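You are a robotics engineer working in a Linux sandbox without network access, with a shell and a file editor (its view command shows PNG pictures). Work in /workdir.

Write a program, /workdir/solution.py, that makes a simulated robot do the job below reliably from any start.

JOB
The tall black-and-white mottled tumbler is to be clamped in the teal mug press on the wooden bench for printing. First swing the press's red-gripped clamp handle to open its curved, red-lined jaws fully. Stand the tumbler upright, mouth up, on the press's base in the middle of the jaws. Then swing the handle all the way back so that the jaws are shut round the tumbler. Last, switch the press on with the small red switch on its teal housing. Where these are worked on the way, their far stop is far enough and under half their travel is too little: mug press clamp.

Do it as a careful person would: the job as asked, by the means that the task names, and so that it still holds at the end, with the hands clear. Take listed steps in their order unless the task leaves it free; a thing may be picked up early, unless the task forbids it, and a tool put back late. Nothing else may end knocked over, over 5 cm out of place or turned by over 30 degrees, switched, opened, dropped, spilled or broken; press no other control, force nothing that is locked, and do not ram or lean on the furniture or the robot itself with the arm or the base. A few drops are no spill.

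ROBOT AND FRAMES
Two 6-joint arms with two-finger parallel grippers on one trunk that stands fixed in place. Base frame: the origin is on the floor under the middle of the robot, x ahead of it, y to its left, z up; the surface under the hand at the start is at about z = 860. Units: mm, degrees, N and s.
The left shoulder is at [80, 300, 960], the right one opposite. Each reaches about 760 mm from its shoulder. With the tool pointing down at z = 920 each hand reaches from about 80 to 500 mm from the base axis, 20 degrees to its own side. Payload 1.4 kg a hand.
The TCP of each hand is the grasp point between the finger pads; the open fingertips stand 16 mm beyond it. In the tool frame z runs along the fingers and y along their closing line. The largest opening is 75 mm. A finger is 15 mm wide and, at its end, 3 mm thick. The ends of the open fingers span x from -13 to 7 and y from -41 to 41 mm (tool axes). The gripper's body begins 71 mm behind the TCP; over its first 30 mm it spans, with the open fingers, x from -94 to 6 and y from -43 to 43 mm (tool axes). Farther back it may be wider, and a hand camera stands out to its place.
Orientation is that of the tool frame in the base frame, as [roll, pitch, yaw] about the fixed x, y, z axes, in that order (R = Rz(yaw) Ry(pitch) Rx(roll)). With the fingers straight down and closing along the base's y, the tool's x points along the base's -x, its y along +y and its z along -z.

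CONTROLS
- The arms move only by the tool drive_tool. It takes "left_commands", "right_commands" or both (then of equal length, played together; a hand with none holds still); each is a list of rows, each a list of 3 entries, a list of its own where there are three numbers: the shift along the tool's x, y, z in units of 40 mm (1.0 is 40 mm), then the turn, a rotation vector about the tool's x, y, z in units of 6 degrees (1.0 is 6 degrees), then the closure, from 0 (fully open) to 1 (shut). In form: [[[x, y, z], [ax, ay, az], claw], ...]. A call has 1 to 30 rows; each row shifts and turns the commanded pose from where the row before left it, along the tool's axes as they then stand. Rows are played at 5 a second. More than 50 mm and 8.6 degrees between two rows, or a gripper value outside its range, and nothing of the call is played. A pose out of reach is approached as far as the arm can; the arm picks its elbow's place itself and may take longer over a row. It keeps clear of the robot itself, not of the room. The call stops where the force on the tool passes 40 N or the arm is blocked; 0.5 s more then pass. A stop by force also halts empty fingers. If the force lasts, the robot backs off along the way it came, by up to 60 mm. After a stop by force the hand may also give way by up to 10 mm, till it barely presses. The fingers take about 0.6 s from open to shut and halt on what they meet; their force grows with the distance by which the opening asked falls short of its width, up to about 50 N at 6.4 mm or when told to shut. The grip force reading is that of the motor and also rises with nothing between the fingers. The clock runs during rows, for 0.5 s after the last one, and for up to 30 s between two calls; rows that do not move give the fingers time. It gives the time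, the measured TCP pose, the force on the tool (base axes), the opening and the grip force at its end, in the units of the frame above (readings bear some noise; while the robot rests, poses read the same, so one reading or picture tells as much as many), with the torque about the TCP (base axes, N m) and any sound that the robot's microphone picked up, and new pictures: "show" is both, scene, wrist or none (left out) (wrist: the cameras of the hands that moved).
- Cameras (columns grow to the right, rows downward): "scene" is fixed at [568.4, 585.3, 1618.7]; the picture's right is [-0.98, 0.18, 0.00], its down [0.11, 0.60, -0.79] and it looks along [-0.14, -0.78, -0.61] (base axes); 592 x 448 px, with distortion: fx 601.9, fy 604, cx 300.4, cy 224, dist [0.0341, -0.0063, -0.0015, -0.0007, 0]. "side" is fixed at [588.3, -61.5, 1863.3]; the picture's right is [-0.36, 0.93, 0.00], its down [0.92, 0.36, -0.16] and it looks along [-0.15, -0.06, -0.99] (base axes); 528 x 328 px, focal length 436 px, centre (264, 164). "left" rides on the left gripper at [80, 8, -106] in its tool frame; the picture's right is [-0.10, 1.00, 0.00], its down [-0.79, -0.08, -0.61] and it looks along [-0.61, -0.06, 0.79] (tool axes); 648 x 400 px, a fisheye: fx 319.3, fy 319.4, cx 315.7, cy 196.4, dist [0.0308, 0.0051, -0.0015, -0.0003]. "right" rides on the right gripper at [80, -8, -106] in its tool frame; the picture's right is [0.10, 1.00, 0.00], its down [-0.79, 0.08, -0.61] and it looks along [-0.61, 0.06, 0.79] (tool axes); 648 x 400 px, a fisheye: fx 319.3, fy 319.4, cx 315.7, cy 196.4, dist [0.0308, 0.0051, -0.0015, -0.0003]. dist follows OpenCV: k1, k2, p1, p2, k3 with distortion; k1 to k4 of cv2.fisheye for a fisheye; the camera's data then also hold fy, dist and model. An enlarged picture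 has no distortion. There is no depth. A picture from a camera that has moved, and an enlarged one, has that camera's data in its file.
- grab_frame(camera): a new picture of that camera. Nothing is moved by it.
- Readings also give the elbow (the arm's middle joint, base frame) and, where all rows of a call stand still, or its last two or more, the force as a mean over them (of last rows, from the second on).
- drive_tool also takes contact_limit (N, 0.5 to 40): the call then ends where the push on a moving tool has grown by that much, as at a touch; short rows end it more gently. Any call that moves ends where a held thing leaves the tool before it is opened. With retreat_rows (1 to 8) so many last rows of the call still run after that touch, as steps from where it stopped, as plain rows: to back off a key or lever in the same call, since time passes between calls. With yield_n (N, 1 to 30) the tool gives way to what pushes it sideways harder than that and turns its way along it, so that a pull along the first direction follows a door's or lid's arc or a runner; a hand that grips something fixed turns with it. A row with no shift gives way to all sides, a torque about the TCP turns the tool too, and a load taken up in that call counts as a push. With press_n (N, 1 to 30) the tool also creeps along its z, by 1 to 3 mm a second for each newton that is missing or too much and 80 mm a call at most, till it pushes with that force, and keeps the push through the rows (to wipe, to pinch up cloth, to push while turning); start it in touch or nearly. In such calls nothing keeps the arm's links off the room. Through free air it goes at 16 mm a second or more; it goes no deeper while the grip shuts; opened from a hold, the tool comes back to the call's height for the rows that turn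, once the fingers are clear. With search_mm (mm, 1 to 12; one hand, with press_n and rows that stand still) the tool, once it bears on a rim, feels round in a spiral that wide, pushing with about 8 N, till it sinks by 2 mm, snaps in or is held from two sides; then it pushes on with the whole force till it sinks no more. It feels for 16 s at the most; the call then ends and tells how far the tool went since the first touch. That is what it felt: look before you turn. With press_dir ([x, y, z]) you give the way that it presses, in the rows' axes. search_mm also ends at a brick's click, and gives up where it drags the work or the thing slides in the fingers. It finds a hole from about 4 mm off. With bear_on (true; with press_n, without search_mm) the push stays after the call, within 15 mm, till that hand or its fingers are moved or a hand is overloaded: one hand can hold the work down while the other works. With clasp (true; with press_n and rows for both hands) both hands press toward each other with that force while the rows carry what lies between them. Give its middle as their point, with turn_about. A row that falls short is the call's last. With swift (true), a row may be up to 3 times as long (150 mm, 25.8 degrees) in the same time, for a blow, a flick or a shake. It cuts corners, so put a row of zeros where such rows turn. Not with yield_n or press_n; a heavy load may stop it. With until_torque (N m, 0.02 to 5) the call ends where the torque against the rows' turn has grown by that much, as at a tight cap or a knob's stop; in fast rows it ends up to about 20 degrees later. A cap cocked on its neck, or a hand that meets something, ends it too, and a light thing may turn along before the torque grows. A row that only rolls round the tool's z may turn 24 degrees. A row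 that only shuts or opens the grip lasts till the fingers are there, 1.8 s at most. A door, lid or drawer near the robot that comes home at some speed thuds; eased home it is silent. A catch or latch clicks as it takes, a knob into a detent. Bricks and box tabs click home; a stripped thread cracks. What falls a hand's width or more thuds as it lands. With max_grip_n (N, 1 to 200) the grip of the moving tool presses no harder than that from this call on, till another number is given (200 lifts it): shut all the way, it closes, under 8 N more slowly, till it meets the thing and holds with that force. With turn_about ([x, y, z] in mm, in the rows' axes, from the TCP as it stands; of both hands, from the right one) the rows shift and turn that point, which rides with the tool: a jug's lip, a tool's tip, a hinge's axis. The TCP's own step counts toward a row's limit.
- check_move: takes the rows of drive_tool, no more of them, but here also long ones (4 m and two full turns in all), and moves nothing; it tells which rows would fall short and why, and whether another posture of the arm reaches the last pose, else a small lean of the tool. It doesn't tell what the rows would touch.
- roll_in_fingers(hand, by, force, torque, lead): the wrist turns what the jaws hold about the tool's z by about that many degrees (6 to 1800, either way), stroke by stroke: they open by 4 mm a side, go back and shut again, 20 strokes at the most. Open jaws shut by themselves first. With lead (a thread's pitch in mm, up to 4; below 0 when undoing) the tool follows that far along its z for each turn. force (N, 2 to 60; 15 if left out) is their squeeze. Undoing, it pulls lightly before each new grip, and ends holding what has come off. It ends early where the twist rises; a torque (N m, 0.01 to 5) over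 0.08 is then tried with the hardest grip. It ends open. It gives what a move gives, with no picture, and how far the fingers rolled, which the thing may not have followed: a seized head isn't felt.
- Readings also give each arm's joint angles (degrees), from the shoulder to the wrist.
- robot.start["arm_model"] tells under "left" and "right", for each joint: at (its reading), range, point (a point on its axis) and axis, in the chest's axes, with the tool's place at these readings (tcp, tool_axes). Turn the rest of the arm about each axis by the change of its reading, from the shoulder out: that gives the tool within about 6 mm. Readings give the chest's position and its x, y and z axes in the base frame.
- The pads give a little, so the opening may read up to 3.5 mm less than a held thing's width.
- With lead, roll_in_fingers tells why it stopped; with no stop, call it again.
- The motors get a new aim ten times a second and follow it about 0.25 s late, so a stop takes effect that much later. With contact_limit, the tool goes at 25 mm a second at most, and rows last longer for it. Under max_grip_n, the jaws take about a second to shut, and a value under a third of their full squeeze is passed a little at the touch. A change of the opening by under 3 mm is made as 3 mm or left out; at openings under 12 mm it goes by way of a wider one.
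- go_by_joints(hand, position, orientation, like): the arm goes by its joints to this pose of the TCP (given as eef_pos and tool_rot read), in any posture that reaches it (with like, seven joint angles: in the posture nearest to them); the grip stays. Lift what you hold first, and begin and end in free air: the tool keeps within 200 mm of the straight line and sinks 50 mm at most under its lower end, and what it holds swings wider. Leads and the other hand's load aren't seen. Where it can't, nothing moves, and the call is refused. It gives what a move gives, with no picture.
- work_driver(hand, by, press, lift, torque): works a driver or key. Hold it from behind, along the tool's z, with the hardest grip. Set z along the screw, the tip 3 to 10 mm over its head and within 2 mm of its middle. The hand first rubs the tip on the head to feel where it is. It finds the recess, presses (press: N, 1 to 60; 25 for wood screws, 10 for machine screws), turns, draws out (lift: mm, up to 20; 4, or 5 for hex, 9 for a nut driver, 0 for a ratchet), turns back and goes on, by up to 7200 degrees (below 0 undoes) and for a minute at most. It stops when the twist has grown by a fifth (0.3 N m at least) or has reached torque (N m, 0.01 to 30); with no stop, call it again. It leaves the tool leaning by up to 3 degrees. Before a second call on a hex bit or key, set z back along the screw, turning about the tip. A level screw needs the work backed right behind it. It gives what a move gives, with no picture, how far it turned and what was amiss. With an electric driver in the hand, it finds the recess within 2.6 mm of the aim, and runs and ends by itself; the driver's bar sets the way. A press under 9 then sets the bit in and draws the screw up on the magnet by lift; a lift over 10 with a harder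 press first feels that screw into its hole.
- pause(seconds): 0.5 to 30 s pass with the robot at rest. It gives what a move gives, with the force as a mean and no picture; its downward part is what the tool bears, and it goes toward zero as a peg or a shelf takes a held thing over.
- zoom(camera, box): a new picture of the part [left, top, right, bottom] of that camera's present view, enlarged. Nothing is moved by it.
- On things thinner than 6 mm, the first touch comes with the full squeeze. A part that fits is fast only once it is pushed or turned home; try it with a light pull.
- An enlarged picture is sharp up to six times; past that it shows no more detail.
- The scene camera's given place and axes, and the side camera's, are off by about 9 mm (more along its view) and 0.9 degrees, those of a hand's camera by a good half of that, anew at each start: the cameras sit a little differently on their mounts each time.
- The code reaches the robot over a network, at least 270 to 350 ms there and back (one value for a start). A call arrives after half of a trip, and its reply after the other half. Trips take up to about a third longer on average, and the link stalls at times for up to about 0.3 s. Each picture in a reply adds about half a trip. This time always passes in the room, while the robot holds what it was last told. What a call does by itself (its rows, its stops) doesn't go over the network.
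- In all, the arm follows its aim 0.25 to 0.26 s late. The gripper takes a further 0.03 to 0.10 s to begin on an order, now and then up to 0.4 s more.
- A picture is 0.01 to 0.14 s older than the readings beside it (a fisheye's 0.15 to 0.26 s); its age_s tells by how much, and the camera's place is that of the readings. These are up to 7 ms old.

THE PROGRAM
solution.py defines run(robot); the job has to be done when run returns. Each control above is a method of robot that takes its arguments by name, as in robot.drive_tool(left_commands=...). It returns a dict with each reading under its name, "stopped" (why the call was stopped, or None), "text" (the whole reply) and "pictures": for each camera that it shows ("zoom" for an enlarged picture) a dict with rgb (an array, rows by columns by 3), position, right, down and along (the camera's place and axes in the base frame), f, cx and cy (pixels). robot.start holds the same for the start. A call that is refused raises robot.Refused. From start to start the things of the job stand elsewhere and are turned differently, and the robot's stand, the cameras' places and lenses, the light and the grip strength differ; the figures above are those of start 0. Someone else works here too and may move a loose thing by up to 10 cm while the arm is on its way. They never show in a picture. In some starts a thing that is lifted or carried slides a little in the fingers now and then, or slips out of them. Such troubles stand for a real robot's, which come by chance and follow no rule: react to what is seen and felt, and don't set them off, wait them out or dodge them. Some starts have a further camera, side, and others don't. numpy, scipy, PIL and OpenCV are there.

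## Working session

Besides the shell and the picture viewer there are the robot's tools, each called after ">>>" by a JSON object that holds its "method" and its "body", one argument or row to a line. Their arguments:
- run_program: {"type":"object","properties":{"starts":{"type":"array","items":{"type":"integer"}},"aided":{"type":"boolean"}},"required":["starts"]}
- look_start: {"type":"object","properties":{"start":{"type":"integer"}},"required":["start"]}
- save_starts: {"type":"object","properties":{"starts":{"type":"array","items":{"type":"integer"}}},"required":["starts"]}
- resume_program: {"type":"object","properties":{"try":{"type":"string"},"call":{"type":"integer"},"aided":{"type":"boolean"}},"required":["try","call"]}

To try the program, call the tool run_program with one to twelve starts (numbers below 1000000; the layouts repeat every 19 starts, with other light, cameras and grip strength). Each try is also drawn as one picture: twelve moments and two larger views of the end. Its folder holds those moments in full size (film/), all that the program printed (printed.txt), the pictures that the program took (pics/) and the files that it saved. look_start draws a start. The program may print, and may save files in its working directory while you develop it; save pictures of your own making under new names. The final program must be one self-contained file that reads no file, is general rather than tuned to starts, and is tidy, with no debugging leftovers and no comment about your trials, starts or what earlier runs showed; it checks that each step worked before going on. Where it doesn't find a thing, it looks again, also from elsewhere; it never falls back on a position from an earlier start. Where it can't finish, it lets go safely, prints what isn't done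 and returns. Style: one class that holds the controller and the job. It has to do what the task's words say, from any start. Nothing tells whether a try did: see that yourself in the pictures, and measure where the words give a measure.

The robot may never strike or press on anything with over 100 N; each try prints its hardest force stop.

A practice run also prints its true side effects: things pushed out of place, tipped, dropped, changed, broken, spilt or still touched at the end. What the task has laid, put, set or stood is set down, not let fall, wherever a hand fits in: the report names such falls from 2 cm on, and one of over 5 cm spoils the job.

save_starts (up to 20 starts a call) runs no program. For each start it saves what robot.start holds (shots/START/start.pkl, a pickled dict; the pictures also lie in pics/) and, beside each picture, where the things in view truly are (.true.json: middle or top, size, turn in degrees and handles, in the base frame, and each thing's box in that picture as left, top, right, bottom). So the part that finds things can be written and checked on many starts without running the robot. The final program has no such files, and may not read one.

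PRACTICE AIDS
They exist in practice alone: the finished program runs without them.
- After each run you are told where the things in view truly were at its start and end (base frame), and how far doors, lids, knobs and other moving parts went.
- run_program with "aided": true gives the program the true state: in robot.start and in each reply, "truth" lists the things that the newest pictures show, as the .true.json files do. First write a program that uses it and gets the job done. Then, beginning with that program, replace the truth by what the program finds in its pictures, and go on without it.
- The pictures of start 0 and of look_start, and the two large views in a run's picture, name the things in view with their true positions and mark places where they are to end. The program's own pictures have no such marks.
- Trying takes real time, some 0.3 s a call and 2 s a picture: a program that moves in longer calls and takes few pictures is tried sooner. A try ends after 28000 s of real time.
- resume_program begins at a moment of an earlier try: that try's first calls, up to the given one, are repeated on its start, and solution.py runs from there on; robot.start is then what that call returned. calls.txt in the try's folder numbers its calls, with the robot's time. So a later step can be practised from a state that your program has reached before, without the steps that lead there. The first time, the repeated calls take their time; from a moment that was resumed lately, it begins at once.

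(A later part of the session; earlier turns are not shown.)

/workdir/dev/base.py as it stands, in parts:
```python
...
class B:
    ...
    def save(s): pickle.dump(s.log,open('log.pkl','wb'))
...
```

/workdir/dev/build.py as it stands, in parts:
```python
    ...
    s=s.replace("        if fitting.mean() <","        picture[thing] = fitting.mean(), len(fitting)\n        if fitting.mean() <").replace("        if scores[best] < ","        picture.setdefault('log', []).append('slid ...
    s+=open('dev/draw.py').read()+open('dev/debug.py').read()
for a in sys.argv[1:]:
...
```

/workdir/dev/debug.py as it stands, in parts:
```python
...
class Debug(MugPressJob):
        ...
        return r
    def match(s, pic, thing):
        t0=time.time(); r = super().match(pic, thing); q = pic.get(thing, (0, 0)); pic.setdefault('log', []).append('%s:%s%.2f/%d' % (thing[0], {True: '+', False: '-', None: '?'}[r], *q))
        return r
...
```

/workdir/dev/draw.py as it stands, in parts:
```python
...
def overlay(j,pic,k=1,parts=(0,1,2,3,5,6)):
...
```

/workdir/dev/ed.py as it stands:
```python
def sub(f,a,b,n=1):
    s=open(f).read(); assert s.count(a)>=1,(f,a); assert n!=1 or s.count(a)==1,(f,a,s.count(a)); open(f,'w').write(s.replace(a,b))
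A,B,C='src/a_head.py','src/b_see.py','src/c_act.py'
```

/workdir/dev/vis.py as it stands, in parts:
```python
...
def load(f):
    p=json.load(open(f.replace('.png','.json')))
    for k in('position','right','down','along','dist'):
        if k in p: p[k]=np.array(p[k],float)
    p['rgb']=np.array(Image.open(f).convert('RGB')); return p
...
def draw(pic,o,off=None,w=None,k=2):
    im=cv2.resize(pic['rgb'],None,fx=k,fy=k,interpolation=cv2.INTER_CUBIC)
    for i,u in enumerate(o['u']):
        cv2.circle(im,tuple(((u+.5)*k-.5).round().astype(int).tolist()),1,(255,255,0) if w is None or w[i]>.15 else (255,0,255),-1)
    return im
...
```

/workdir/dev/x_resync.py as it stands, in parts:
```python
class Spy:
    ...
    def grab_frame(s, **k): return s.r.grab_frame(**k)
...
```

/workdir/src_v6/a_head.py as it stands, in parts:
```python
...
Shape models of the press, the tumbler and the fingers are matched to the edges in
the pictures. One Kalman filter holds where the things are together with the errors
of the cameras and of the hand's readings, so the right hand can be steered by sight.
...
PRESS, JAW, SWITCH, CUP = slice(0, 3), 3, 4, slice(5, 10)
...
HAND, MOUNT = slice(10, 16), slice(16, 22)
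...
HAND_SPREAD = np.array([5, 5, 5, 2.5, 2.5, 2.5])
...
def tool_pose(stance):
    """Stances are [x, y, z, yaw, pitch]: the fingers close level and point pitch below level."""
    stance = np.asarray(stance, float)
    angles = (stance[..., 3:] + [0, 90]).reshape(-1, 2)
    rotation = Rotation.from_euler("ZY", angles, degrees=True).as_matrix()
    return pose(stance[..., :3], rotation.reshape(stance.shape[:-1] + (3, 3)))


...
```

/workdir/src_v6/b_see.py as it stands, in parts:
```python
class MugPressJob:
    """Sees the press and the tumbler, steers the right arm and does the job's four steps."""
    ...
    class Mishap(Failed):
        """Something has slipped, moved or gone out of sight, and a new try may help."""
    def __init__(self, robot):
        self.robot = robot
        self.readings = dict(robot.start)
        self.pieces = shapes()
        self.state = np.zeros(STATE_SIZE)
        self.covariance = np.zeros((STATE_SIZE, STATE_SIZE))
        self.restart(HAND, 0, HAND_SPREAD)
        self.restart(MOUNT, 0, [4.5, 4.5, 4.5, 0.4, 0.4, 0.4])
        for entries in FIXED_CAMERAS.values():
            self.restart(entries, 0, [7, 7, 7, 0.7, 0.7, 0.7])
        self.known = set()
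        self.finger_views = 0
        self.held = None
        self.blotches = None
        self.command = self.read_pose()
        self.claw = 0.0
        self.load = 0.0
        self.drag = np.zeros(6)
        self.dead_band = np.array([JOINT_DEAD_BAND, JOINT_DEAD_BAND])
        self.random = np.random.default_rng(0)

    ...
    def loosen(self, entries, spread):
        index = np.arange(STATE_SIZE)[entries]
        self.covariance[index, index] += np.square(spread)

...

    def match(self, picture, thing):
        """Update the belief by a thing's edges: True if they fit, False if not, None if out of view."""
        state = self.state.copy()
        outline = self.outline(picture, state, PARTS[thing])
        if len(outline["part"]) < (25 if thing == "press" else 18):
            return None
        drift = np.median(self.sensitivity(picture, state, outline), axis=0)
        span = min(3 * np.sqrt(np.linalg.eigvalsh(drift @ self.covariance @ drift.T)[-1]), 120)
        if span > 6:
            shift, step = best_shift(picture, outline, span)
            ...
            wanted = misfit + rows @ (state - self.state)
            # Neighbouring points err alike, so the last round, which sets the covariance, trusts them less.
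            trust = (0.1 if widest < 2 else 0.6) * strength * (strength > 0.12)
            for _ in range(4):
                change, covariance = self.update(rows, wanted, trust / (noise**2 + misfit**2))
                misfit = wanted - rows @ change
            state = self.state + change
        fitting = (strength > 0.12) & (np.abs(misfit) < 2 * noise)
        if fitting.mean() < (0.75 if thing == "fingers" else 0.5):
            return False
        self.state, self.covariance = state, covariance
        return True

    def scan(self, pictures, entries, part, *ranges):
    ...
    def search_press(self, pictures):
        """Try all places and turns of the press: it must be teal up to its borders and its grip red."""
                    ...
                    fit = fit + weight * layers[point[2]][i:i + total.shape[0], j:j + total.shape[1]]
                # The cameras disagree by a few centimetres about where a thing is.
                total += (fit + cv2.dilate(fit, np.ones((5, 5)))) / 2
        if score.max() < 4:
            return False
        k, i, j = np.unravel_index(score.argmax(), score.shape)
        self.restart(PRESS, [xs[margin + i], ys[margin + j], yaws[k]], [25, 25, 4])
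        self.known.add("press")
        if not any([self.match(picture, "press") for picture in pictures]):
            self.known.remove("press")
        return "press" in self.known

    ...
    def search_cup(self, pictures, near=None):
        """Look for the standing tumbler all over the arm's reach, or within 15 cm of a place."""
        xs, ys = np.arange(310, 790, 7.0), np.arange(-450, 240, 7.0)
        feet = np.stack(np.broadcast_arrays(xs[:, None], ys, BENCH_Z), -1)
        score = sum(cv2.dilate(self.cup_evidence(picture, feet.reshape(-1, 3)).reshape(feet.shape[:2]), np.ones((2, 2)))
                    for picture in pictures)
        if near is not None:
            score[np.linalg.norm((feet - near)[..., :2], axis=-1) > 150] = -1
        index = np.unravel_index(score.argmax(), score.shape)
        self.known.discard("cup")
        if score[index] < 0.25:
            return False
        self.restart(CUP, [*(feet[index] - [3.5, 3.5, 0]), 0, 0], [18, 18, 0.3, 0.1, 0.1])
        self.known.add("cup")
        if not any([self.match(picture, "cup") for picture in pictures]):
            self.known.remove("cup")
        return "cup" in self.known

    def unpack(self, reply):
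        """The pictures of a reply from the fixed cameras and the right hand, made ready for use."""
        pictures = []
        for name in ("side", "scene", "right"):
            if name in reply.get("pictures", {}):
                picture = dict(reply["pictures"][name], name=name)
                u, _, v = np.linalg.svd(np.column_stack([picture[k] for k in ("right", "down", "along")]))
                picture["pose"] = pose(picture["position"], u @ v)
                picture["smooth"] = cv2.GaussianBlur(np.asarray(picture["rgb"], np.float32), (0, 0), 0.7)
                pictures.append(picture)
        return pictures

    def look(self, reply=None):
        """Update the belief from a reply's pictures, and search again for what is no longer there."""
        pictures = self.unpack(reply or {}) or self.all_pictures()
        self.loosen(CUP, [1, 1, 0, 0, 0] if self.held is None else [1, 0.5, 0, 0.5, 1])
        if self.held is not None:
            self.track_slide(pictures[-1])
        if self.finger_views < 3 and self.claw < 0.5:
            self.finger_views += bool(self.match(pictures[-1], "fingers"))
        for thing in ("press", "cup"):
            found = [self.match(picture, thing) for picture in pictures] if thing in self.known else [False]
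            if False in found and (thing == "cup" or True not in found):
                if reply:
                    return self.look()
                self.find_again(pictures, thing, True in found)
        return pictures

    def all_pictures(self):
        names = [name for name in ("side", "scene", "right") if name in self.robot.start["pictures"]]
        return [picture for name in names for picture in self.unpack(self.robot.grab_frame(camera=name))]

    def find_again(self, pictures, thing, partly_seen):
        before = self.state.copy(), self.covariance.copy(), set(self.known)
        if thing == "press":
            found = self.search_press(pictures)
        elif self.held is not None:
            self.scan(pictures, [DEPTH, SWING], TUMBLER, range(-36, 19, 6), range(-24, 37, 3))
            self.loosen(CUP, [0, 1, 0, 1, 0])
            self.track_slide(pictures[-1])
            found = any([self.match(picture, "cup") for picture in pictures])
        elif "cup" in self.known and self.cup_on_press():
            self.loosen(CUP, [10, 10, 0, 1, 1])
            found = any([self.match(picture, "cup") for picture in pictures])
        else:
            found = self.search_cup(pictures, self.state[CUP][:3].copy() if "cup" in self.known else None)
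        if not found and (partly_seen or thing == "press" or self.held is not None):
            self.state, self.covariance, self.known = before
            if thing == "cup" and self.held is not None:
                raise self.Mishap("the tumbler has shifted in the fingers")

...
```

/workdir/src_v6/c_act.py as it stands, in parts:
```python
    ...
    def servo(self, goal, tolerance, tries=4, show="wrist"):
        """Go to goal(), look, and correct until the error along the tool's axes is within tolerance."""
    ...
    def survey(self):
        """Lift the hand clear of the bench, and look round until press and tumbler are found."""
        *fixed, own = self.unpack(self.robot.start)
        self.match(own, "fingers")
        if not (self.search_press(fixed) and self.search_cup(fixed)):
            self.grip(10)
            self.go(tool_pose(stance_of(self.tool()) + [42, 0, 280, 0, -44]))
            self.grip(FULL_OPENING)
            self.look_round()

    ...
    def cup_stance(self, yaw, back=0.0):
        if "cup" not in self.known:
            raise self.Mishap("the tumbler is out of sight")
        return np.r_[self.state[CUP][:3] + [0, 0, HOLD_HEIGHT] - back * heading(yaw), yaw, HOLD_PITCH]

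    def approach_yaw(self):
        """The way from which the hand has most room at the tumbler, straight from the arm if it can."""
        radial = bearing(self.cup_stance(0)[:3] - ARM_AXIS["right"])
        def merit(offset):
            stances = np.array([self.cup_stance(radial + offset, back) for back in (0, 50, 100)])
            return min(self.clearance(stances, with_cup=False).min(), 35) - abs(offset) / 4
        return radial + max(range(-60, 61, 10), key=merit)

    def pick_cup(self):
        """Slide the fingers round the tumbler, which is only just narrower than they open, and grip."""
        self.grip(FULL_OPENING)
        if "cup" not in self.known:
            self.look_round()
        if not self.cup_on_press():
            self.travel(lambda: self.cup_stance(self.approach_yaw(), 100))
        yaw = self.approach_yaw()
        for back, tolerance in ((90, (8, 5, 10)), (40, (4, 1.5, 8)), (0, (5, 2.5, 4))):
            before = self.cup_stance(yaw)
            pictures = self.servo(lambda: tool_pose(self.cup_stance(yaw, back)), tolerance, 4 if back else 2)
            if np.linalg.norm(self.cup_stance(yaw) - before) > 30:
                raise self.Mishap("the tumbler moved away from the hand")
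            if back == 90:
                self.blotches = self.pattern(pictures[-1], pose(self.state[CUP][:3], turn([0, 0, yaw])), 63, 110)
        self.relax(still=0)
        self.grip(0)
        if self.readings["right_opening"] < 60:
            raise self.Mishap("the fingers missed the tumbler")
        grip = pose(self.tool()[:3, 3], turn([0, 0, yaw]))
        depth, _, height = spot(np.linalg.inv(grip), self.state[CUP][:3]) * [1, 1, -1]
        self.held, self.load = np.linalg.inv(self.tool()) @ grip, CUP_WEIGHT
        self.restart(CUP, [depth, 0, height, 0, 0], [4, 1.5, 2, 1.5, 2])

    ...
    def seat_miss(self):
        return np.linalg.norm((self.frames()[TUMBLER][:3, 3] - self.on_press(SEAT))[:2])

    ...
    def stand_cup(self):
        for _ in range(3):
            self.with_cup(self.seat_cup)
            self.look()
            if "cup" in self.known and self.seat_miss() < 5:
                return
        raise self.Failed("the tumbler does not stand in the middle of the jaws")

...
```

View /workdir/dev/m1.png

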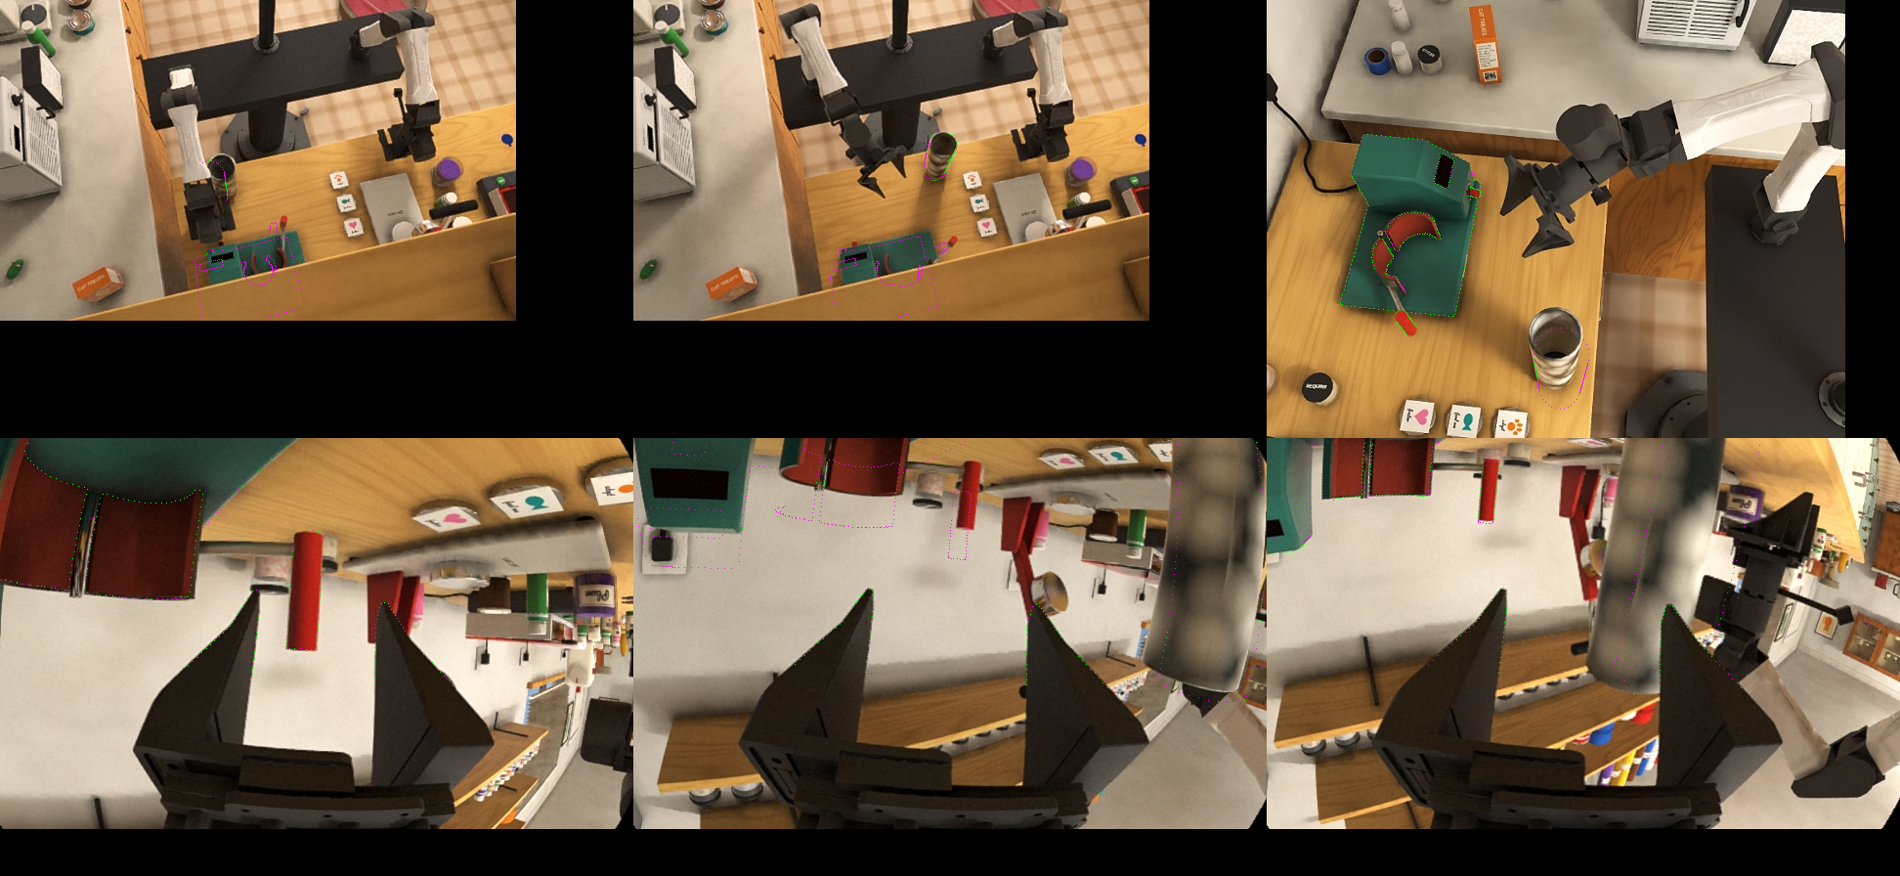

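```bash
cd /workdir && cat > dev/stat.py <<'E'
import sys,glob,re,collections
C=collections.Counter(); rows=[]
for pat in sys.argv[1:]:
  for f in sorted(glob.glob('runs/%s_*/trace.txt'%pat)):
    where=''; bad=[]
    for l in open(f):
        m=re.match(r'\s*[\d.]+ (\S+)',l)
        if m and not re.match(r'\s+\d+(ri|sc|si)\[',l): where=m.group(1).replace('/_d','')[-22:]
        for n,cam,log in re.findall(r'(\d+)(ri|sc|si)\[([^]]*)\]',l):
            for t,s,q,k in re.findall(r'([pcf]):([+?-])([\d.]+)/(\d+)',log):
                C[cam,t,s]+=1
                if s=='-' and t!='f': bad.append('%s%s:%s%s@%s'%(n,cam,t,q,where[-14:]))
    if bad: print(f.split('/')[1],len(bad),' '.join(bad[:5]))
print(sorted(C.items()))
E
python dev/stat.py 014 015 016 017 018 019 022 023 | cut -c1-200
```

```text
014_start19 2 33ri:p0.46@clam/free_catc 59ri:p0.28@seat_cup/servo
014_start20 1 34ri:p0.23@clam/free_catc
014_start22 9 20sc:c0.22@park_cup/carry 21ri:c0.48@park_cup/carry 23sc:c0.18@park_cup/carry 23sc:c0.29@park_cup/carry 25ri:c0.36@/set_down/grip
014_start23 7 19ri:c0.40@up/carry/servo 22ri:c0.38@up/carry/servo 22ri:c0.44@up/carry/servo 105ri:p0.45@seat_cup/servo 108ri:p0.50@/set_down/grip
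014_start24 4 8sc:c0.49@rvey/look_roun 42ri:p0.47@clam/free_catc 66sc:p0.43@seat_cup/servo 68sc:p0.44@seat_cup/servo
014_start25 2 61ri:p0.43@seat_cup/servo 63ri:p0.43@seat_cup/servo
014_start26 2 32ri:p0.40@clam/free_catc 61ri:p0.35@seat_cup/servo
014_start27 16 8ri:p0.20@ick_cup/travel 10ri:c0.25@ick_cup/travel 13ri:c0.21@ick_cup/travel 13ri:c0.23@ick_cup/travel 15ri:c0.28@ick_cup/travel
014_start28 240 10ri:c0.41@ick_cup/travel 13ri:c0.41@ick_cup/travel 13ri:c0.41@ick_cup/travel 36ri:p0.38@clam/free_catc 45ri:p0.27@_han/leave_han
014_start29 5 32ri:p0.47@clam/free_catc 59ri:p0.47@seat_cup/servo 63ri:p0.47@seat_cup/servo 64ri:p0.49@/set_down/grip 67ri:p0.46@/set_down/grip
014_start31 324 8ri:p0.48@ick_cup/travel 33ri:p0.45@clam/free_catc 57sc:c0.23@seat_cup/servo 58ri:p0.37@seat_cup/servo 60sc:c0.27@seat_cup/servo
014_start32 2 32ri:p0.49@clam/free_catc 61ri:p0.42@seat_cup/servo
015_start22 53 17sc:c0.42@up/carry/servo 36ri:p0.49@clam/free_catc 56ri:c0.00@up/carry/servo 59ri:c0.00@up/carry/servo 62sc:c0.16@seat_cup/servo
015_start27 11 8ri:p0.27@ick_cup/travel 10ri:c0.17@ick_cup/travel 13ri:c0.11@ick_cup/travel 13ri:c0.11@ick_cup/travel 15ri:c0.27@ick_cup/travel
015_start28 9 32ri:p0.27@clam/free_catc 40ri:p0.09@_han/leave_han 50ri:c0.22@up/carry/servo 53ri:c0.31@up/carry/servo 53ri:c0.42@up/carry/servo
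015_start31 53 32ri:p0.44@clam/free_catc 56sc:c0.23@seat_cup/servo 57ri:p0.21@seat_cup/servo 59sc:c0.17@seat_cup/servo 59sc:c0.18@seat_cup/servo
016_start23 1 19ri:c0.42@up/carry/servo
016_start28 2 8ri:p0.43@ick_cup/travel 41ri:p0.00@_han/leave_han
016_start31 4 61ri:p0.48@seat_cup/servo 62ri:c0.00@/set_down/grip 76ri:p0.12@each_for/servo 79ri:p0.13@each_for/servo
017_start38 15 4ri:c0.19@rvey/look_roun 5sc:c0.16@rvey/look_roun 6ri:c0.46@rvey/look_roun 15ri:c0.00@lose_in_/servo 16sc:c0.09@lose_in_/servo
017_start40 11 19ri:c0.42@park_cup/carry 21ri:c0.33@park_cup/carry 58ri:c0.00@seat_cup/servo 60ri:c0.00@seat_cup/servo 60ri:c0.00@seat_cup/servo
017_start47 24 8ri:p0.34@ick_cup/travel 15ri:c0.02@lose_in_/servo 16sc:c0.08@lose_in_/servo 17ri:c0.02@lose_in_/servo 56ri:p0.02@_han/leave_han
017_start48 30 5sc:c0.16@ick_cup/travel 6ri:c0.35@ick_cup/travel 7sc:c0.33@ick_cup/travel 8ri:c0.30@ick_cup/travel 13ri:c0.27@lose_in_/servo
017_start49 25 66sc:c0.34@seat_cup/servo 67ri:c0.48@seat_cup/servo 68sc:c0.41@seat_cup/servo 69ri:c0.30@seat_cup/servo 79ri:c0.13@lose_in_/servo
017_start54 191 5sc:c0.10@ick_cup/travel 6ri:p0.35@ick_cup/travel 6ri:c0.10@ick_cup/travel 7sc:c0.07@ick_cup/travel 8ri:p0.34@ick_cup/travel
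023_start105 1 56ri:p0.46@seat_cup/servo
023_start23 13 19ri:c0.19@k_cup/_c/carry 22ri:c0.00@k_cup/_c/carry 22ri:c0.00@k_cup/_c/carry 24ri:c0.44@k_cup/_c/carry 27ri:c0.44@k_cup/_c/carry
[(('ri', 'c', '+'), 1031), (('ri', 'c', '-'), 460), (('ri', 'c', '?'), 265), (('ri', 'f', '+'), 114), (('ri', 'f', '-'), 8), (('ri', 'p', '+'), 1580), (('ri', 'p', '-'), 173), (('ri', 'p', '?'), 26), 
```

```bash
cd /workdir && cat dev/off7.py; ls shots | wc -l; ls shots/100
```

```text
import sys,pickle,json,time,types,os
src=open('src/a_head.py').read()+open('src/b_see.py').read()
src=src.replace("        if fitting.mean() <","        picture[thing] = fitting.mean(), len(fitting)\n        if fitting.mean() <").replace("        if score[index] < 0.25","        self.last_score=score[index]\n        if score[index] < 0.25")
exec(src)
from multiprocessing import Pool
np.set_printoptions(precision=1,suppress=True,linewidth=200)
def one(s):
    st=pickle.load(open(f'shots/{s}/start.pkl','rb')); T={}
    for c in('scene','side','right','left'):
        for t in json.load(open(f'shots/{s}/pics/000_{c}.true.json'))['things']: T[t['name']]=t
    line='%3d'%s; R={}
    for cams in(('side','scene'),('scene',)):
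        j=MugPressJob(types.SimpleNamespace(start=st)); P=j.unpack(st); f=j.match(P[-1],'fingers'); fx=[p for p in P if p['name'] in cams]
        a=j.search_press(fx); b=j.search_cup(fx)
        cu=T['mug press cuff']['top'] if 'mug press cuff' in T else [j.state[0],-160]
        e=np.linalg.norm(j.state[CUP][:2]-T['tall tumbler']['centre'][:2]-(j.state[PRESS][:2]-cu[:2]))
        line+=' | P%d %2.0f %s C%d %.2f %3.0f %s'%(a,np.linalg.norm(j.state[PRESS][:2]-cu[:2]),' '.join('%.2f'%p.get('press',[0])[0] for p in fx),b,j.last_score,e,' '.join('%.2f'%p.get('cup',[0])[0] for p in fx))
        R[len(cams)]=(a,b,j.last_score,e,[p.get('cup',[0])[0] for p in fx],[p.get('press',[0])[0] for p in fx])
    line+=' F %.2f'%P[-1].get('fingers',[0])[0]
    j=MugPressJob(types.SimpleNamespace(start=st)); P=j.unpack(st); W={}
    c=np.array(T['tall tumbler']['centre'])
    for p in P:
        g=np.array(box(np.arange(330,560,15),np.arange(-330,0,15),[860.])); px,seen=j.pixels(p,g); col=colours_at(p,px)[seen]
        w=np.median(col,0) if len(col) else np.zeros(3)
        g=c+np.array(box((-15,0,15),(-15,0,15),np.arange(-60,90,10))); px,seen=j.pixels(p,g); col=colours_at(p,px)[seen]
        t=np.median(warmth(col)) if len(col)>20 else np.nan
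        W[p['name']]=(w,warmth(w),t)
        line+=' %s %.2f/%.2f'%(p['name'][:2],warmth(w),t)
    return s,line,R,W
S=sorted(int(d) for d in os.listdir('shots'))
with Pool(os.cpu_count()) as p: out=p.map(one,S)
pickle.dump(out,open('/tmp/off7.pkl','wb'))
for s,line,R,W in out:
    if 'all' in sys.argv or not all(R[k][0] and R[k][1] and R[k][3]<15 for k in R): print(line)
for k in (2,1): print(k,'press',sum(o[2][k][0] for o in out),'cup',sum(o[2][k][1] and o[2][k][3]<15 for o in out),'wrong',sum(o[2][k][1] and o[2][k][3]>=15 for o in out),'of',len(out),'score %.2f'%np.mean([o[2][k][2] for o in out]),'cupfit %.2f'%np.mean([o[2][k][4][-1] for o in out]),'pressfit %.2f min %.2f'%(np.mean([o[2][k][5][-1] for o in out]),np.min([o[2][k][5][-1] for o in out])))
for n in('side','scene','right'):
    a=np.array([o[3][n][1:] for o in out]); print(n,'wood',np.percentile(a[:,0],[0,10,50,90,100]).round(2).tolist(),end=' '); a=a[np.isfinite(a[:,1])]
    if len(a)>3: print('cup',np.percentile(a[:,1],[0,10,50,90,100]).round(2).tolist(),'corr %.2f'%np.corrcoef(a.T)[0,1],'diff',np.percentile(a[:,0]-a[:,1],[0,10,50,90,100]).round(2).tolist())
    else: print()
59
pics
start.pkl
```

>>> {"method": "save_starts", "body": {
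  "starts": [1016,200,201,202,203,204,205,206,207,208,209,210,211,212,213,214,215,216,217,218]
}}

```text
shots/1016: start.pkl, pics/000_scene.true.json, pics/000_right.true.json, pics/000_left.true.json, pics/000_side.true.json
shots/200: start.pkl, pics/000_scene.true.json, pics/000_right.true.json, pics/000_left.true.json, pics/000_side.true.json
shots/201: start.pkl, pics/000_scene.true.json, pics/000_right.true.json, pics/000_left.true.json, pics/000_side.true.json
shots/202: start.pkl, pics/000_scene.true.json, pics/000_right.true.json, pics/000_left.true.json, pics/000_side.true.json
shots/203: start.pkl, pics/000_scene.true.json, pics/000_right.true.json, pics/000_left.true.json, pics/000_side.true.json
shots/204: start.pkl, pics/000_scene.true.json, pics/000_right.true.json, pics/000_left.true.json, pics/000_side.true.json
shots/205: start.pkl, pics/000_scene.true.json, pics/000_right.true.json, pics/000_left.true.json, pics/000_side.true.json
shots/206: start.pkl, pics/000_scene.true.json, pics/000_right.true.json, pics/000_left.true.json, pics/000_side.true.json
shots/207: start.pkl, pics/000_scene.true.json, pics/000_right.true.json, pics/000_left.true.json, pics/000_side.true.json
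shots/208: start.pkl, pics/000_scene.true.json, pics/000_right.true.json, pics/000_left.true.json, pics/000_side.true.json
shots/209: start.pkl, pics/000_scene.true.json, pics/000_right.true.json, pics/000_left.true.json, pics/000_side.true.json
shots/210: start.pkl, pics/000_scene.true.json, pics/000_right.true.json, pics/000_left.true.json, pics/000_side.true.json
shots/211: start.pkl, pics/000_scene.true.json, pics/000_right.true.json, pics/000_left.true.json, pics/000_side.true.json
shots/212: start.pkl, pics/000_scene.true.json, pics/000_right.true.json, pics/000_left.true.json, pics/000_side.true.json
shots/213: start.pkl, pics/000_scene.true.json, pics/000_right.true.json, pics/000_left.true.json, pics/000_side.true.json
shots/214: start.pkl, pics/000_scene.true.json, pics/000_right.true.json, pics/000_left.true.json, pics/000_side.true.json
shots/215: start.pkl, pics/000_scene.true.json, pics/000_right.true.json, pics/000_left.true.json, pics/000_side.true.json
shots/216: start.pkl, pics/000_scene.true.json, pics/000_right.true.json, pics/000_left.true.json, pics/000_side.true.json
shots/217: start.pkl, pics/000_scene.true.json, pics/000_right.true.json, pics/000_left.true.json, pics/000_side.true.json
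shots/218: start.pkl, pics/000_scene.true.json, pics/000_right.true.json, pics/000_left.true.json, pics/000_side.true.json
```

>>> {"method": "save_starts", "body": {
  "starts": [219,220,221,222,223,224,225,226,227,228,229,230,231,232,233,234,235,236,237,238]
}}

```text
shots/219: start.pkl, pics/000_scene.true.json, pics/000_right.true.json, pics/000_left.true.json, pics/000_side.true.json
shots/220: start.pkl, pics/000_scene.true.json, pics/000_right.true.json, pics/000_left.true.json, pics/000_side.true.json
shots/221: start.pkl, pics/000_scene.true.json, pics/000_right.true.json, pics/000_left.true.json, pics/000_side.true.json
shots/222: start.pkl, pics/000_scene.true.json, pics/000_right.true.json, pics/000_left.true.json, pics/000_side.true.json
shots/223: start.pkl, pics/000_scene.true.json, pics/000_right.true.json, pics/000_left.true.json, pics/000_side.true.json
shots/224: start.pkl, pics/000_scene.true.json, pics/000_right.true.json, pics/000_left.true.json, pics/000_side.true.json
shots/225: start.pkl, pics/000_scene.true.json, pics/000_right.true.json, pics/000_left.true.json, pics/000_side.true.json
shots/226: start.pkl, pics/000_scene.true.json, pics/000_right.true.json, pics/000_left.true.json, pics/000_side.true.json
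shots/227: start.pkl, pics/000_scene.true.json, pics/000_right.true.json, pics/000_left.true.json, pics/000_side.true.json
shots/228: start.pkl, pics/000_scene.true.json, pics/000_right.true.json, pics/000_left.true.json, pics/000_side.true.json
shots/229: start.pkl, pics/000_scene.true.json, pics/000_right.true.json, pics/000_left.true.json, pics/000_side.true.json
shots/230: start.pkl, pics/000_scene.true.json, pics/000_right.true.json, pics/000_left.true.json, pics/000_side.true.json
shots/231: start.pkl, pics/000_scene.true.json, pics/000_right.true.json, pics/000_left.true.json, pics/000_side.true.json
shots/232: start.pkl, pics/000_scene.true.json, pics/000_right.true.json, pics/000_left.true.json, pics/000_side.true.json
shots/233: start.pkl, pics/000_scene.true.json, pics/000_right.true.json, pics/000_left.true.json, pics/000_side.true.json
shots/234: start.pkl, pics/000_scene.true.json, pics/000_right.true.json, pics/000_left.true.json, pics/000_side.true.json
shots/235: start.pkl, pics/000_scene.true.json, pics/000_right.true.json, pics/000_left.true.json, pics/000_side.true.json
shots/236: start.pkl, pics/000_scene.true.json, pics/000_right.true.json, pics/000_left.true.json, pics/000_side.true.json
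shots/237: start.pkl, pics/000_scene.true.json, pics/000_right.true.json, pics/000_left.true.json, pics/000_side.true.json
shots/238: start.pkl, pics/000_scene.true.json, pics/000_right.true.json, pics/000_left.true.json, pics/000_side.true.json
```

>>> {"method": "save_starts", "body": {
  "starts": [239,240,241,242,243,244,245,246,247,248,249,250,251,252,253,254,255,256,257,258]
}}

```text
shots/239: start.pkl, pics/000_scene.true.json, pics/000_right.true.json, pics/000_left.true.json, pics/000_side.true.json
shots/240: start.pkl, pics/000_scene.true.json, pics/000_right.true.json, pics/000_left.true.json, pics/000_side.true.json
shots/241: start.pkl, pics/000_scene.true.json, pics/000_right.true.json, pics/000_left.true.json, pics/000_side.true.json
shots/242: start.pkl, pics/000_scene.true.json, pics/000_right.true.json, pics/000_left.true.json, pics/000_side.true.json
shots/243: start.pkl, pics/000_scene.true.json, pics/000_right.true.json, pics/000_left.true.json, pics/000_side.true.json
shots/244: start.pkl, pics/000_scene.true.json, pics/000_right.true.json, pics/000_left.true.json, pics/000_side.true.json
shots/245: start.pkl, pics/000_scene.true.json, pics/000_right.true.json, pics/000_left.true.json, pics/000_side.true.json
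shots/246: start.pkl, pics/000_scene.true.json, pics/000_right.true.json, pics/000_left.true.json, pics/000_side.true.json
shots/247: start.pkl, pics/000_scene.true.json, pics/000_right.true.json, pics/000_left.true.json, pics/000_side.true.json
shots/248: start.pkl, pics/000_scene.true.json, pics/000_right.true.json, pics/000_left.true.json, pics/000_side.true.json
shots/249: start.pkl, pics/000_scene.true.json, pics/000_right.true.json, pics/000_left.true.json, pics/000_side.true.json
shots/250: start.pkl, pics/000_scene.true.json, pics/000_right.true.json, pics/000_left.true.json, pics/000_side.true.json
shots/251: start.pkl, pics/000_scene.true.json, pics/000_right.true.json, pics/000_left.true.json, pics/000_side.true.json
shots/252: start.pkl, pics/000_scene.true.json, pics/000_right.true.json, pics/000_left.true.json, pics/000_side.true.json
shots/253: start.pkl, pics/000_scene.true.json, pics/000_right.true.json, pics/000_left.true.json, pics/000_side.true.json
shots/254: start.pkl, pics/000_scene.true.json, pics/000_right.true.json, pics/000_left.true.json, pics/000_side.true.json
shots/255: start.pkl, pics/000_scene.true.json, pics/000_right.true.json, pics/000_left.true.json, pics/000_side.true.json
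shots/256: start.pkl, pics/000_scene.true.json, pics/000_right.true.json, pics/000_left.true.json, pics/000_side.true.json
shots/257: start.pkl, pics/000_scene.true.json, pics/000_right.true.json, pics/000_left.true.json, pics/000_side.true.json
shots/258: start.pkl, pics/000_scene.true.json, pics/000_right.true.json, pics/000_left.true.json, pics/000_side.true.json
```

```bash
cd /workdir && cat > dev/off9.py <<'E'
"""survey on saved starts: prints the doubtful ones"""
import sys,pickle,json,types,os
src=open('src/a_head.py').read()+open('src/b_see.py').read()
src=src.replace("        if fitting.mean() <","        picture[thing] = fitting.mean(), len(fitting)\n        if fitting.mean() <")
exec(src)
from multiprocessing import Pool
def one(s):
    st=pickle.load(open(f'shots/{s}/start.pkl','rb')); T={}
    for c in st['pictures']:
        for t in json.load(open(f'shots/{s}/pics/000_{c}.true.json'))['things']: T[t['name']]=t
    j=MugPressJob(types.SimpleNamespace(start=st)); *fx,own=j.unpack(st); j.match(own,'fingers')
    a=j.search_press(fx); b=a and j.search_cup(fx)
    cu=np.array(T['mug press cuff']['top'][:2]) if 'mug press cuff' in T else np.array([j.state[0],-160])
    e=np.linalg.norm(j.state[CUP][:2]-T['tall tumbler']['centre'][:2]-(j.state[PRESS][:2]-cu))
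    pe=np.linalg.norm(j.state[PRESS][:2]-cu)
    fits={p['name']:(p.get('press',(0,0)),p.get('cup',(0,0))) for p in fx}
    line='%4d P%d %2.0f yaw %.1f C%d %3.0f '%(s,a,pe,j.state[2],b,e)+' '.join('%s p%.2f/%d c%.2f/%d'%(k[:2],*v[0],*v[1]) for k,v in fits.items())
    odd=not(a and b) or e>10 or pe>25 or min(v[0][0] for v in fits.values())<0.68 or len(fx)<2
    return line,odd,a,b,e,pe
S=sorted(int(d) for d in os.listdir('shots'))
with Pool(os.cpu_count()) as p: out=p.map(one,S)
for o in out:
    if o[1]: print(o[0])
print(len(out),'press',sum(o[2] for o in out),'cup',sum(o[3] for o in out),'rel err',np.percentile([o[4] for o in out if o[3]],[50,90,100]).round(1),'abs',np.percentile([o[5] for o in out if o[2]],[50,90,100]).round(1))
E
time python dev/off9.py
```

```text
  14 P1  3 yaw -0.2 C1   1 si p0.65/340 c0.87/116 sc p0.78/298 c0.75/116
  17 P1  8 yaw -0.3 C1   4 si p0.59/454 c0.86/81 sc p0.87/270 c0.43/116
  18 P1 15 yaw -0.6 C1   2 si p0.68/448 c0.84/32 sc p0.89/247 c0.79/116
 108 P1  2 yaw 0.5 C1   3 si p0.62/351 c0.71/116 sc p0.81/249 c0.61/102
 110 P1  2 yaw 0.0 C1   1 si p0.65/379 c0.97/116 sc p0.75/251 c0.91/56
 113 P1  5 yaw 0.5 C1   4 si p0.56/485 c0.91/116 sc p0.85/229 c0.71/116
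 114 P1  1 yaw 0.2 C1  13 si p0.59/452 c0.71/116 sc p0.91/285 c0.38/116
 115 P1  6 yaw -0.1 C1   0 si p0.85/395 c0.78/116 sc p0.67/273 c0.84/116
 116 P1 12 yaw 0.2 C1   2 si p0.56/386 c0.59/116 sc p0.88/330 c0.93/91
 121 P1 10 yaw 0.1 C1   1 si p0.65/338 c0.97/116 sc p0.78/330 c0.90/116
 123 P1  5 yaw 0.1 C1   4 si p0.57/371 c0.88/57 sc p0.86/324 c0.75/83
 127 P1  6 yaw -0.2 C1  16 si p0.61/453 c0.59/116 sc p0.89/268 c0.24/93
 208 P1 22 yaw -0.1 C1   1 si p0.68/423 c0.69/116 sc p0.69/343 c0.90/82
 214 P1 10 yaw -0.0 C1   1 si p0.59/437 c0.89/116 sc p0.85/322 c0.73/116
 218 P1  3 yaw -0.1 C1   2 si p0.57/463 c0.94/83 sc p0.87/318 c0.87/90
 237 P1  9 yaw 0.2 C1   7 si p0.62/271 c0.67/45 sc p0.86/366 c0.54/82
 250 P1  1 yaw -0.0 C1   2 si p0.67/394 c0.78/116 sc p0.87/326 c0.91/89
 251 P1 11 yaw 0.1 C1   1 si p0.67/382 c0.69/116 sc p0.86/245 c0.72/116
 256 P1  3 yaw 0.3 C1 226 si p0.43/339 c0.58/116 sc p0.91/184 c0.31/116
 257 P1  8 yaw 0.2 C1   1 si p0.56/469 c0.87/116 sc p0.82/318 c0.47/83
 258 P1  7 yaw -0.3 C1  15 si p0.80/368 c0.85/107 sc p0.86/281 c0.23/65
1016 P1 16 yaw -0.5 C1   1 si p0.43/369 c0.64/36 sc p0.88/312 c0.82/78
119 press 119 cup 119 rel err [  1.6   4.5 226.4] abs [ 6.3 12.6 22.2]
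real	1m35.259s
user	3m1.825s
sys	0m5.474s
```

```bash
cd /workdir && cat > dev/off10.py <<'E'
import sys,pickle,json,types,os
from PIL import Image
src=open('src/a_head.py').read()+open('src/b_see.py').read()+open('dev/draw.py').read()
exec(src)
S=[int(a) for a in sys.argv[1:]]
W=Image.new('RGB',(480*len(S),2*340))
for k,s in enumerate(S):
    st=pickle.load(open(f'shots/{s}/start.pkl','rb'))
    j=MugPressJob(types.SimpleNamespace(start=st)); *fx,own=j.unpack(st); j.match(own,'fingers')
    a=j.search_press(fx); b=a and j.search_cup(fx)
    for r,p in enumerate(fx):
        i=Image.fromarray(overlay(j,p)); i.thumbnail((480,340)); W.paste(i,(480*k,340*r))
W.save('dev/m1.png')
E
python dev/off10.py 256 127 258 114
```

```text
(no output)
```

View /workdir/dev/m1.png

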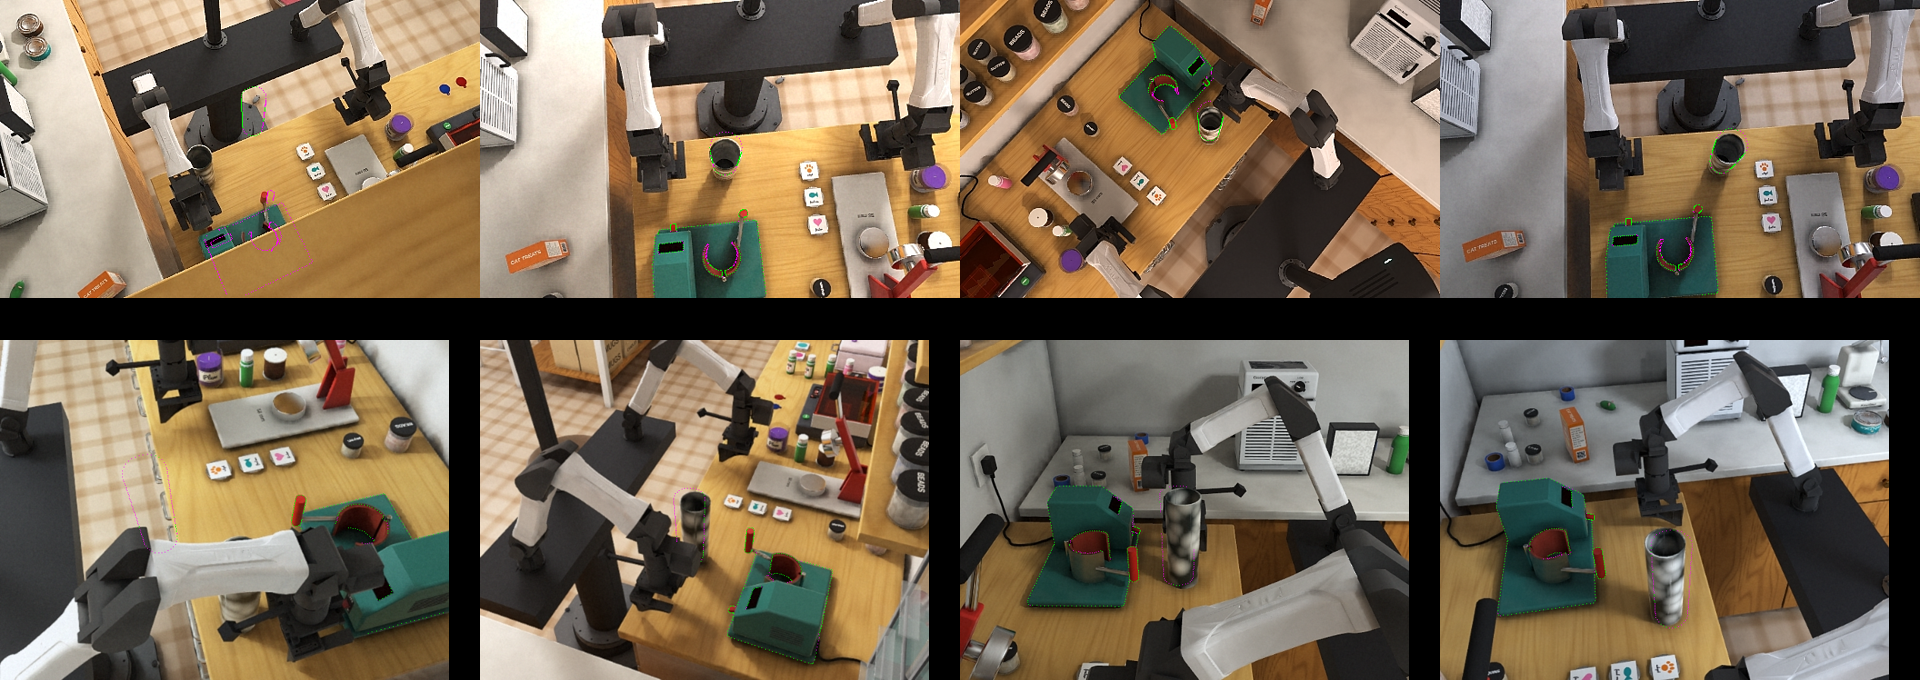

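```bash
cd /workdir && python - <<'E'
exec(open('dev/ed.py').read())
sub(B,"""        self.finger_views = 0
""","""        self.sightings = {}
        self.finger_views = 0
""")
sub(B,"""    def match(self, picture, thing):
""","""    def match(self, picture, thing, least_fit=0.5):
""")
sub(B,"""        if fitting.mean() < (0.75 if thing == "fingers" else 0.5):
            return False
        self.state, self.covariance = state, covariance
        return True
""","""        if fitting.mean() < least_fit:
            return False
        self.state, self.covariance = state, covariance
        return True

    def confirm(self, pictures, thing):
        \"\"\"Match a thing in all pictures, note what each camera says, and tell whether it is there.\"\"\"
        before = self.state.copy(), self.covariance.copy()
        found = self.sightings[thing] = {picture["name"]: self.match(picture, thing) for picture in pictures}
        if found.get("scene") and found.get("right") is False:
            # The hand may have dropped through its joints' play; of the tumbler it has the nearer view.
            by_scene = self.state.copy(), self.covariance.copy()
            if thing == "press":
                self.loosen(HAND, 1.5 * HAND_SPREAD)
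            else:
                self.state, self.covariance = before
            found["right"] = self.match(pictures[-1], thing, 0.6)
            if not found["right"]:
                self.state, self.covariance = by_scene
        return bool(found.get("right")) or any(found.values()) and found["scene"] is not False
""")
sub(B,"""        if not any([self.match(picture, "press") for picture in pictures]):
""","""        if not self.confirm(pictures, "press"):
""")
sub(B,"""        if not any([self.match(picture, "cup") for picture in pictures]):
""","""        if not self.confirm(pictures, "cup"):
""")
sub(B,"""found = any([self.match(picture, "cup") for picture in pictures])""","""found = self.confirm(pictures, "cup")""",2)
sub(C,"""        if not any([self.match(picture, "press") for picture in pictures]):
""","""        if not self.confirm(pictures, "press"):
""")
sub(B,"""for name in ("side", "scene", "right"):""","""for name in ("scene", "side", "right"):""")
sub(B,"""self.match(pictures[-1], "fingers"))""","""self.match(pictures[-1], "fingers", 0.75))""")
sub(C,"""self.match(own, "fingers")""","""self.match(own, "fingers", 0.75)""")
sub(B,"""            found = [self.match(picture, thing) for picture in pictures] if thing in self.known else [False]
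            if False in found and (thing == "cup" or True not in found):
                if reply:
                    return self.look()
                self.find_again(pictures, thing, True in found)
""","""            there = thing in self.known and self.confirm(pictures, thing)
            denied = thing not in self.known or False in self.sightings[thing].values()
            if denied and (thing == "cup" or not there):
                if reply:
                    return self.look()
                self.find_again(pictures, thing, there)
""")
sub(B,"""        names = [name for name in ("side", "scene", "right") if name in self.robot.start["pictures"]]
        return [picture for name in names for picture in self.unpack(self.robot.grab_frame(camera=name))]
""","""        return [self.unpack(self.robot.grab_frame(camera=name))[0] for name in ("scene", "right")]
""")
sub(C,"""        yaw = self.approach_yaw()
        for back, tolerance in ((90, (8, 5, 10)), (40, (4, 1.5, 8)), (0, (5, 2.5, 4))):
            before = self.cup_stance(yaw)
            pictures = self.servo(lambda: tool_pose(self.cup_stance(yaw, back)), tolerance, 4 if back else 2)
""","""        yaw = self.approach_yaw()
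        def goal():
            if back < 90 and self.sightings["cup"]["right"] is False:
                raise self.Mishap("the hand's camera does not show the tumbler between the fingers")
            return tool_pose(self.cup_stance(yaw, back))
        for back, tolerance in ((90, (8, 5, 10)), (40, (4, 1.5, 8)), (0, (5, 2.5, 4))):
            before = self.cup_stance(yaw)
            pictures = self.servo(goal, tolerance, 4 if back else 2)
""")
sub(C,"""            if "cup" in self.known and self.seat_miss() < 5:
""","""            if "cup" in self.known and any(self.sightings["cup"].values()) and self.seat_miss() < 5:
""")
s=open('dev/debug.py').read()
s=s.replace("def match(s, pic, thing):","def match(s, pic, thing, *a):").replace("super().match(pic, thing);","super().match(pic, thing, *a);")
open('dev/debug.py','w').write(s)
s=open('dev/off9.py').read()
s=s.replace("j.match(own,'fingers')","j.match(own,'fingers',0.75); fx=fx[:1] if 'noside' in sys.argv else fx").replace("odd=not(a and b) or e>10 or pe>25 or min(v[0][0] for v in fits.values())<0.68 or len(fx)<2","odd=not(a and b) or e>10 or pe>25")
open('dev/off9.py','w').write(s)
E
python dev/off9.py; python dev/off9.py noside
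```

```text
 123 P1  7 yaw 0.1 C1  15 sc p0.86/318 c0.84/80 si p0.59/343 c0.21/57
 200 P1  3 yaw -0.3 C0   1 sc p0.88/255 c0.21/76 si p0.81/387 c0.90/112
 231 P1  6 yaw 0.4 C0   2 sc p0.78/293 c0.49/49 si p0.86/364 c0.81/116
 256 P1  3 yaw 0.3 C0 226 sc p0.91/184 c0.28/116 si p0.44/338 c0.58/116
119 press 119 cup 116 rel err [ 1.3  3.  15.1] abs [ 6.5 12.5 19.7]
   2 P1  7 yaw -0.9 C0 339 sc p0.81/280 c0.14/116
   6 P1  3 yaw -0.0 C1  12 sc p0.90/283 c0.88/98
   9 P1  5 yaw -0.6 C0 465 sc p0.85/202 c0.30/116
  38 P1  1 yaw -0.3 C0 469 sc p0.90/253 c0.00/0
 107 P1  9 yaw -1.1 C0 166 sc p0.80/307 c0.33/116
 111 P1  6 yaw 0.3 C1  11 sc p0.89/296 c0.68/53
 119 P1 25 yaw 0.8 C1   4 sc p0.88/293 c0.88/73
 123 P1  5 yaw -0.4 C1  12 sc p0.86/318 c0.83/84
 200 P1  6 yaw -0.5 C0  51 sc p0.88/255 c0.48/95
 206 P1 18 yaw -0.6 C0  71 sc p0.86/286 c0.42/48
 211 P1 27 yaw 0.6 C1   3 sc p0.86/316 c0.83/89
 212 P1 24 yaw 0.4 C1  14 sc p0.79/331 c0.77/66
 219 P1 16 yaw 0.8 C0 262 sc p0.88/270 c0.33/88
 231 P1 13 yaw 0.4 C0  54 sc p0.78/294 c0.33/69
 238 P1 15 yaw 0.7 C1  19 sc p0.81/310 c0.66/86
 244 P1  9 yaw 0.7 C0 293 sc p0.84/294 c0.47/93
 256 P1  3 yaw 0.4 C0 479 sc p0.90/185 c0.31/116
119 press 119 cup 109 rel err [ 2.3  5.5 19.5] abs [10.  20.9 26.9]
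```

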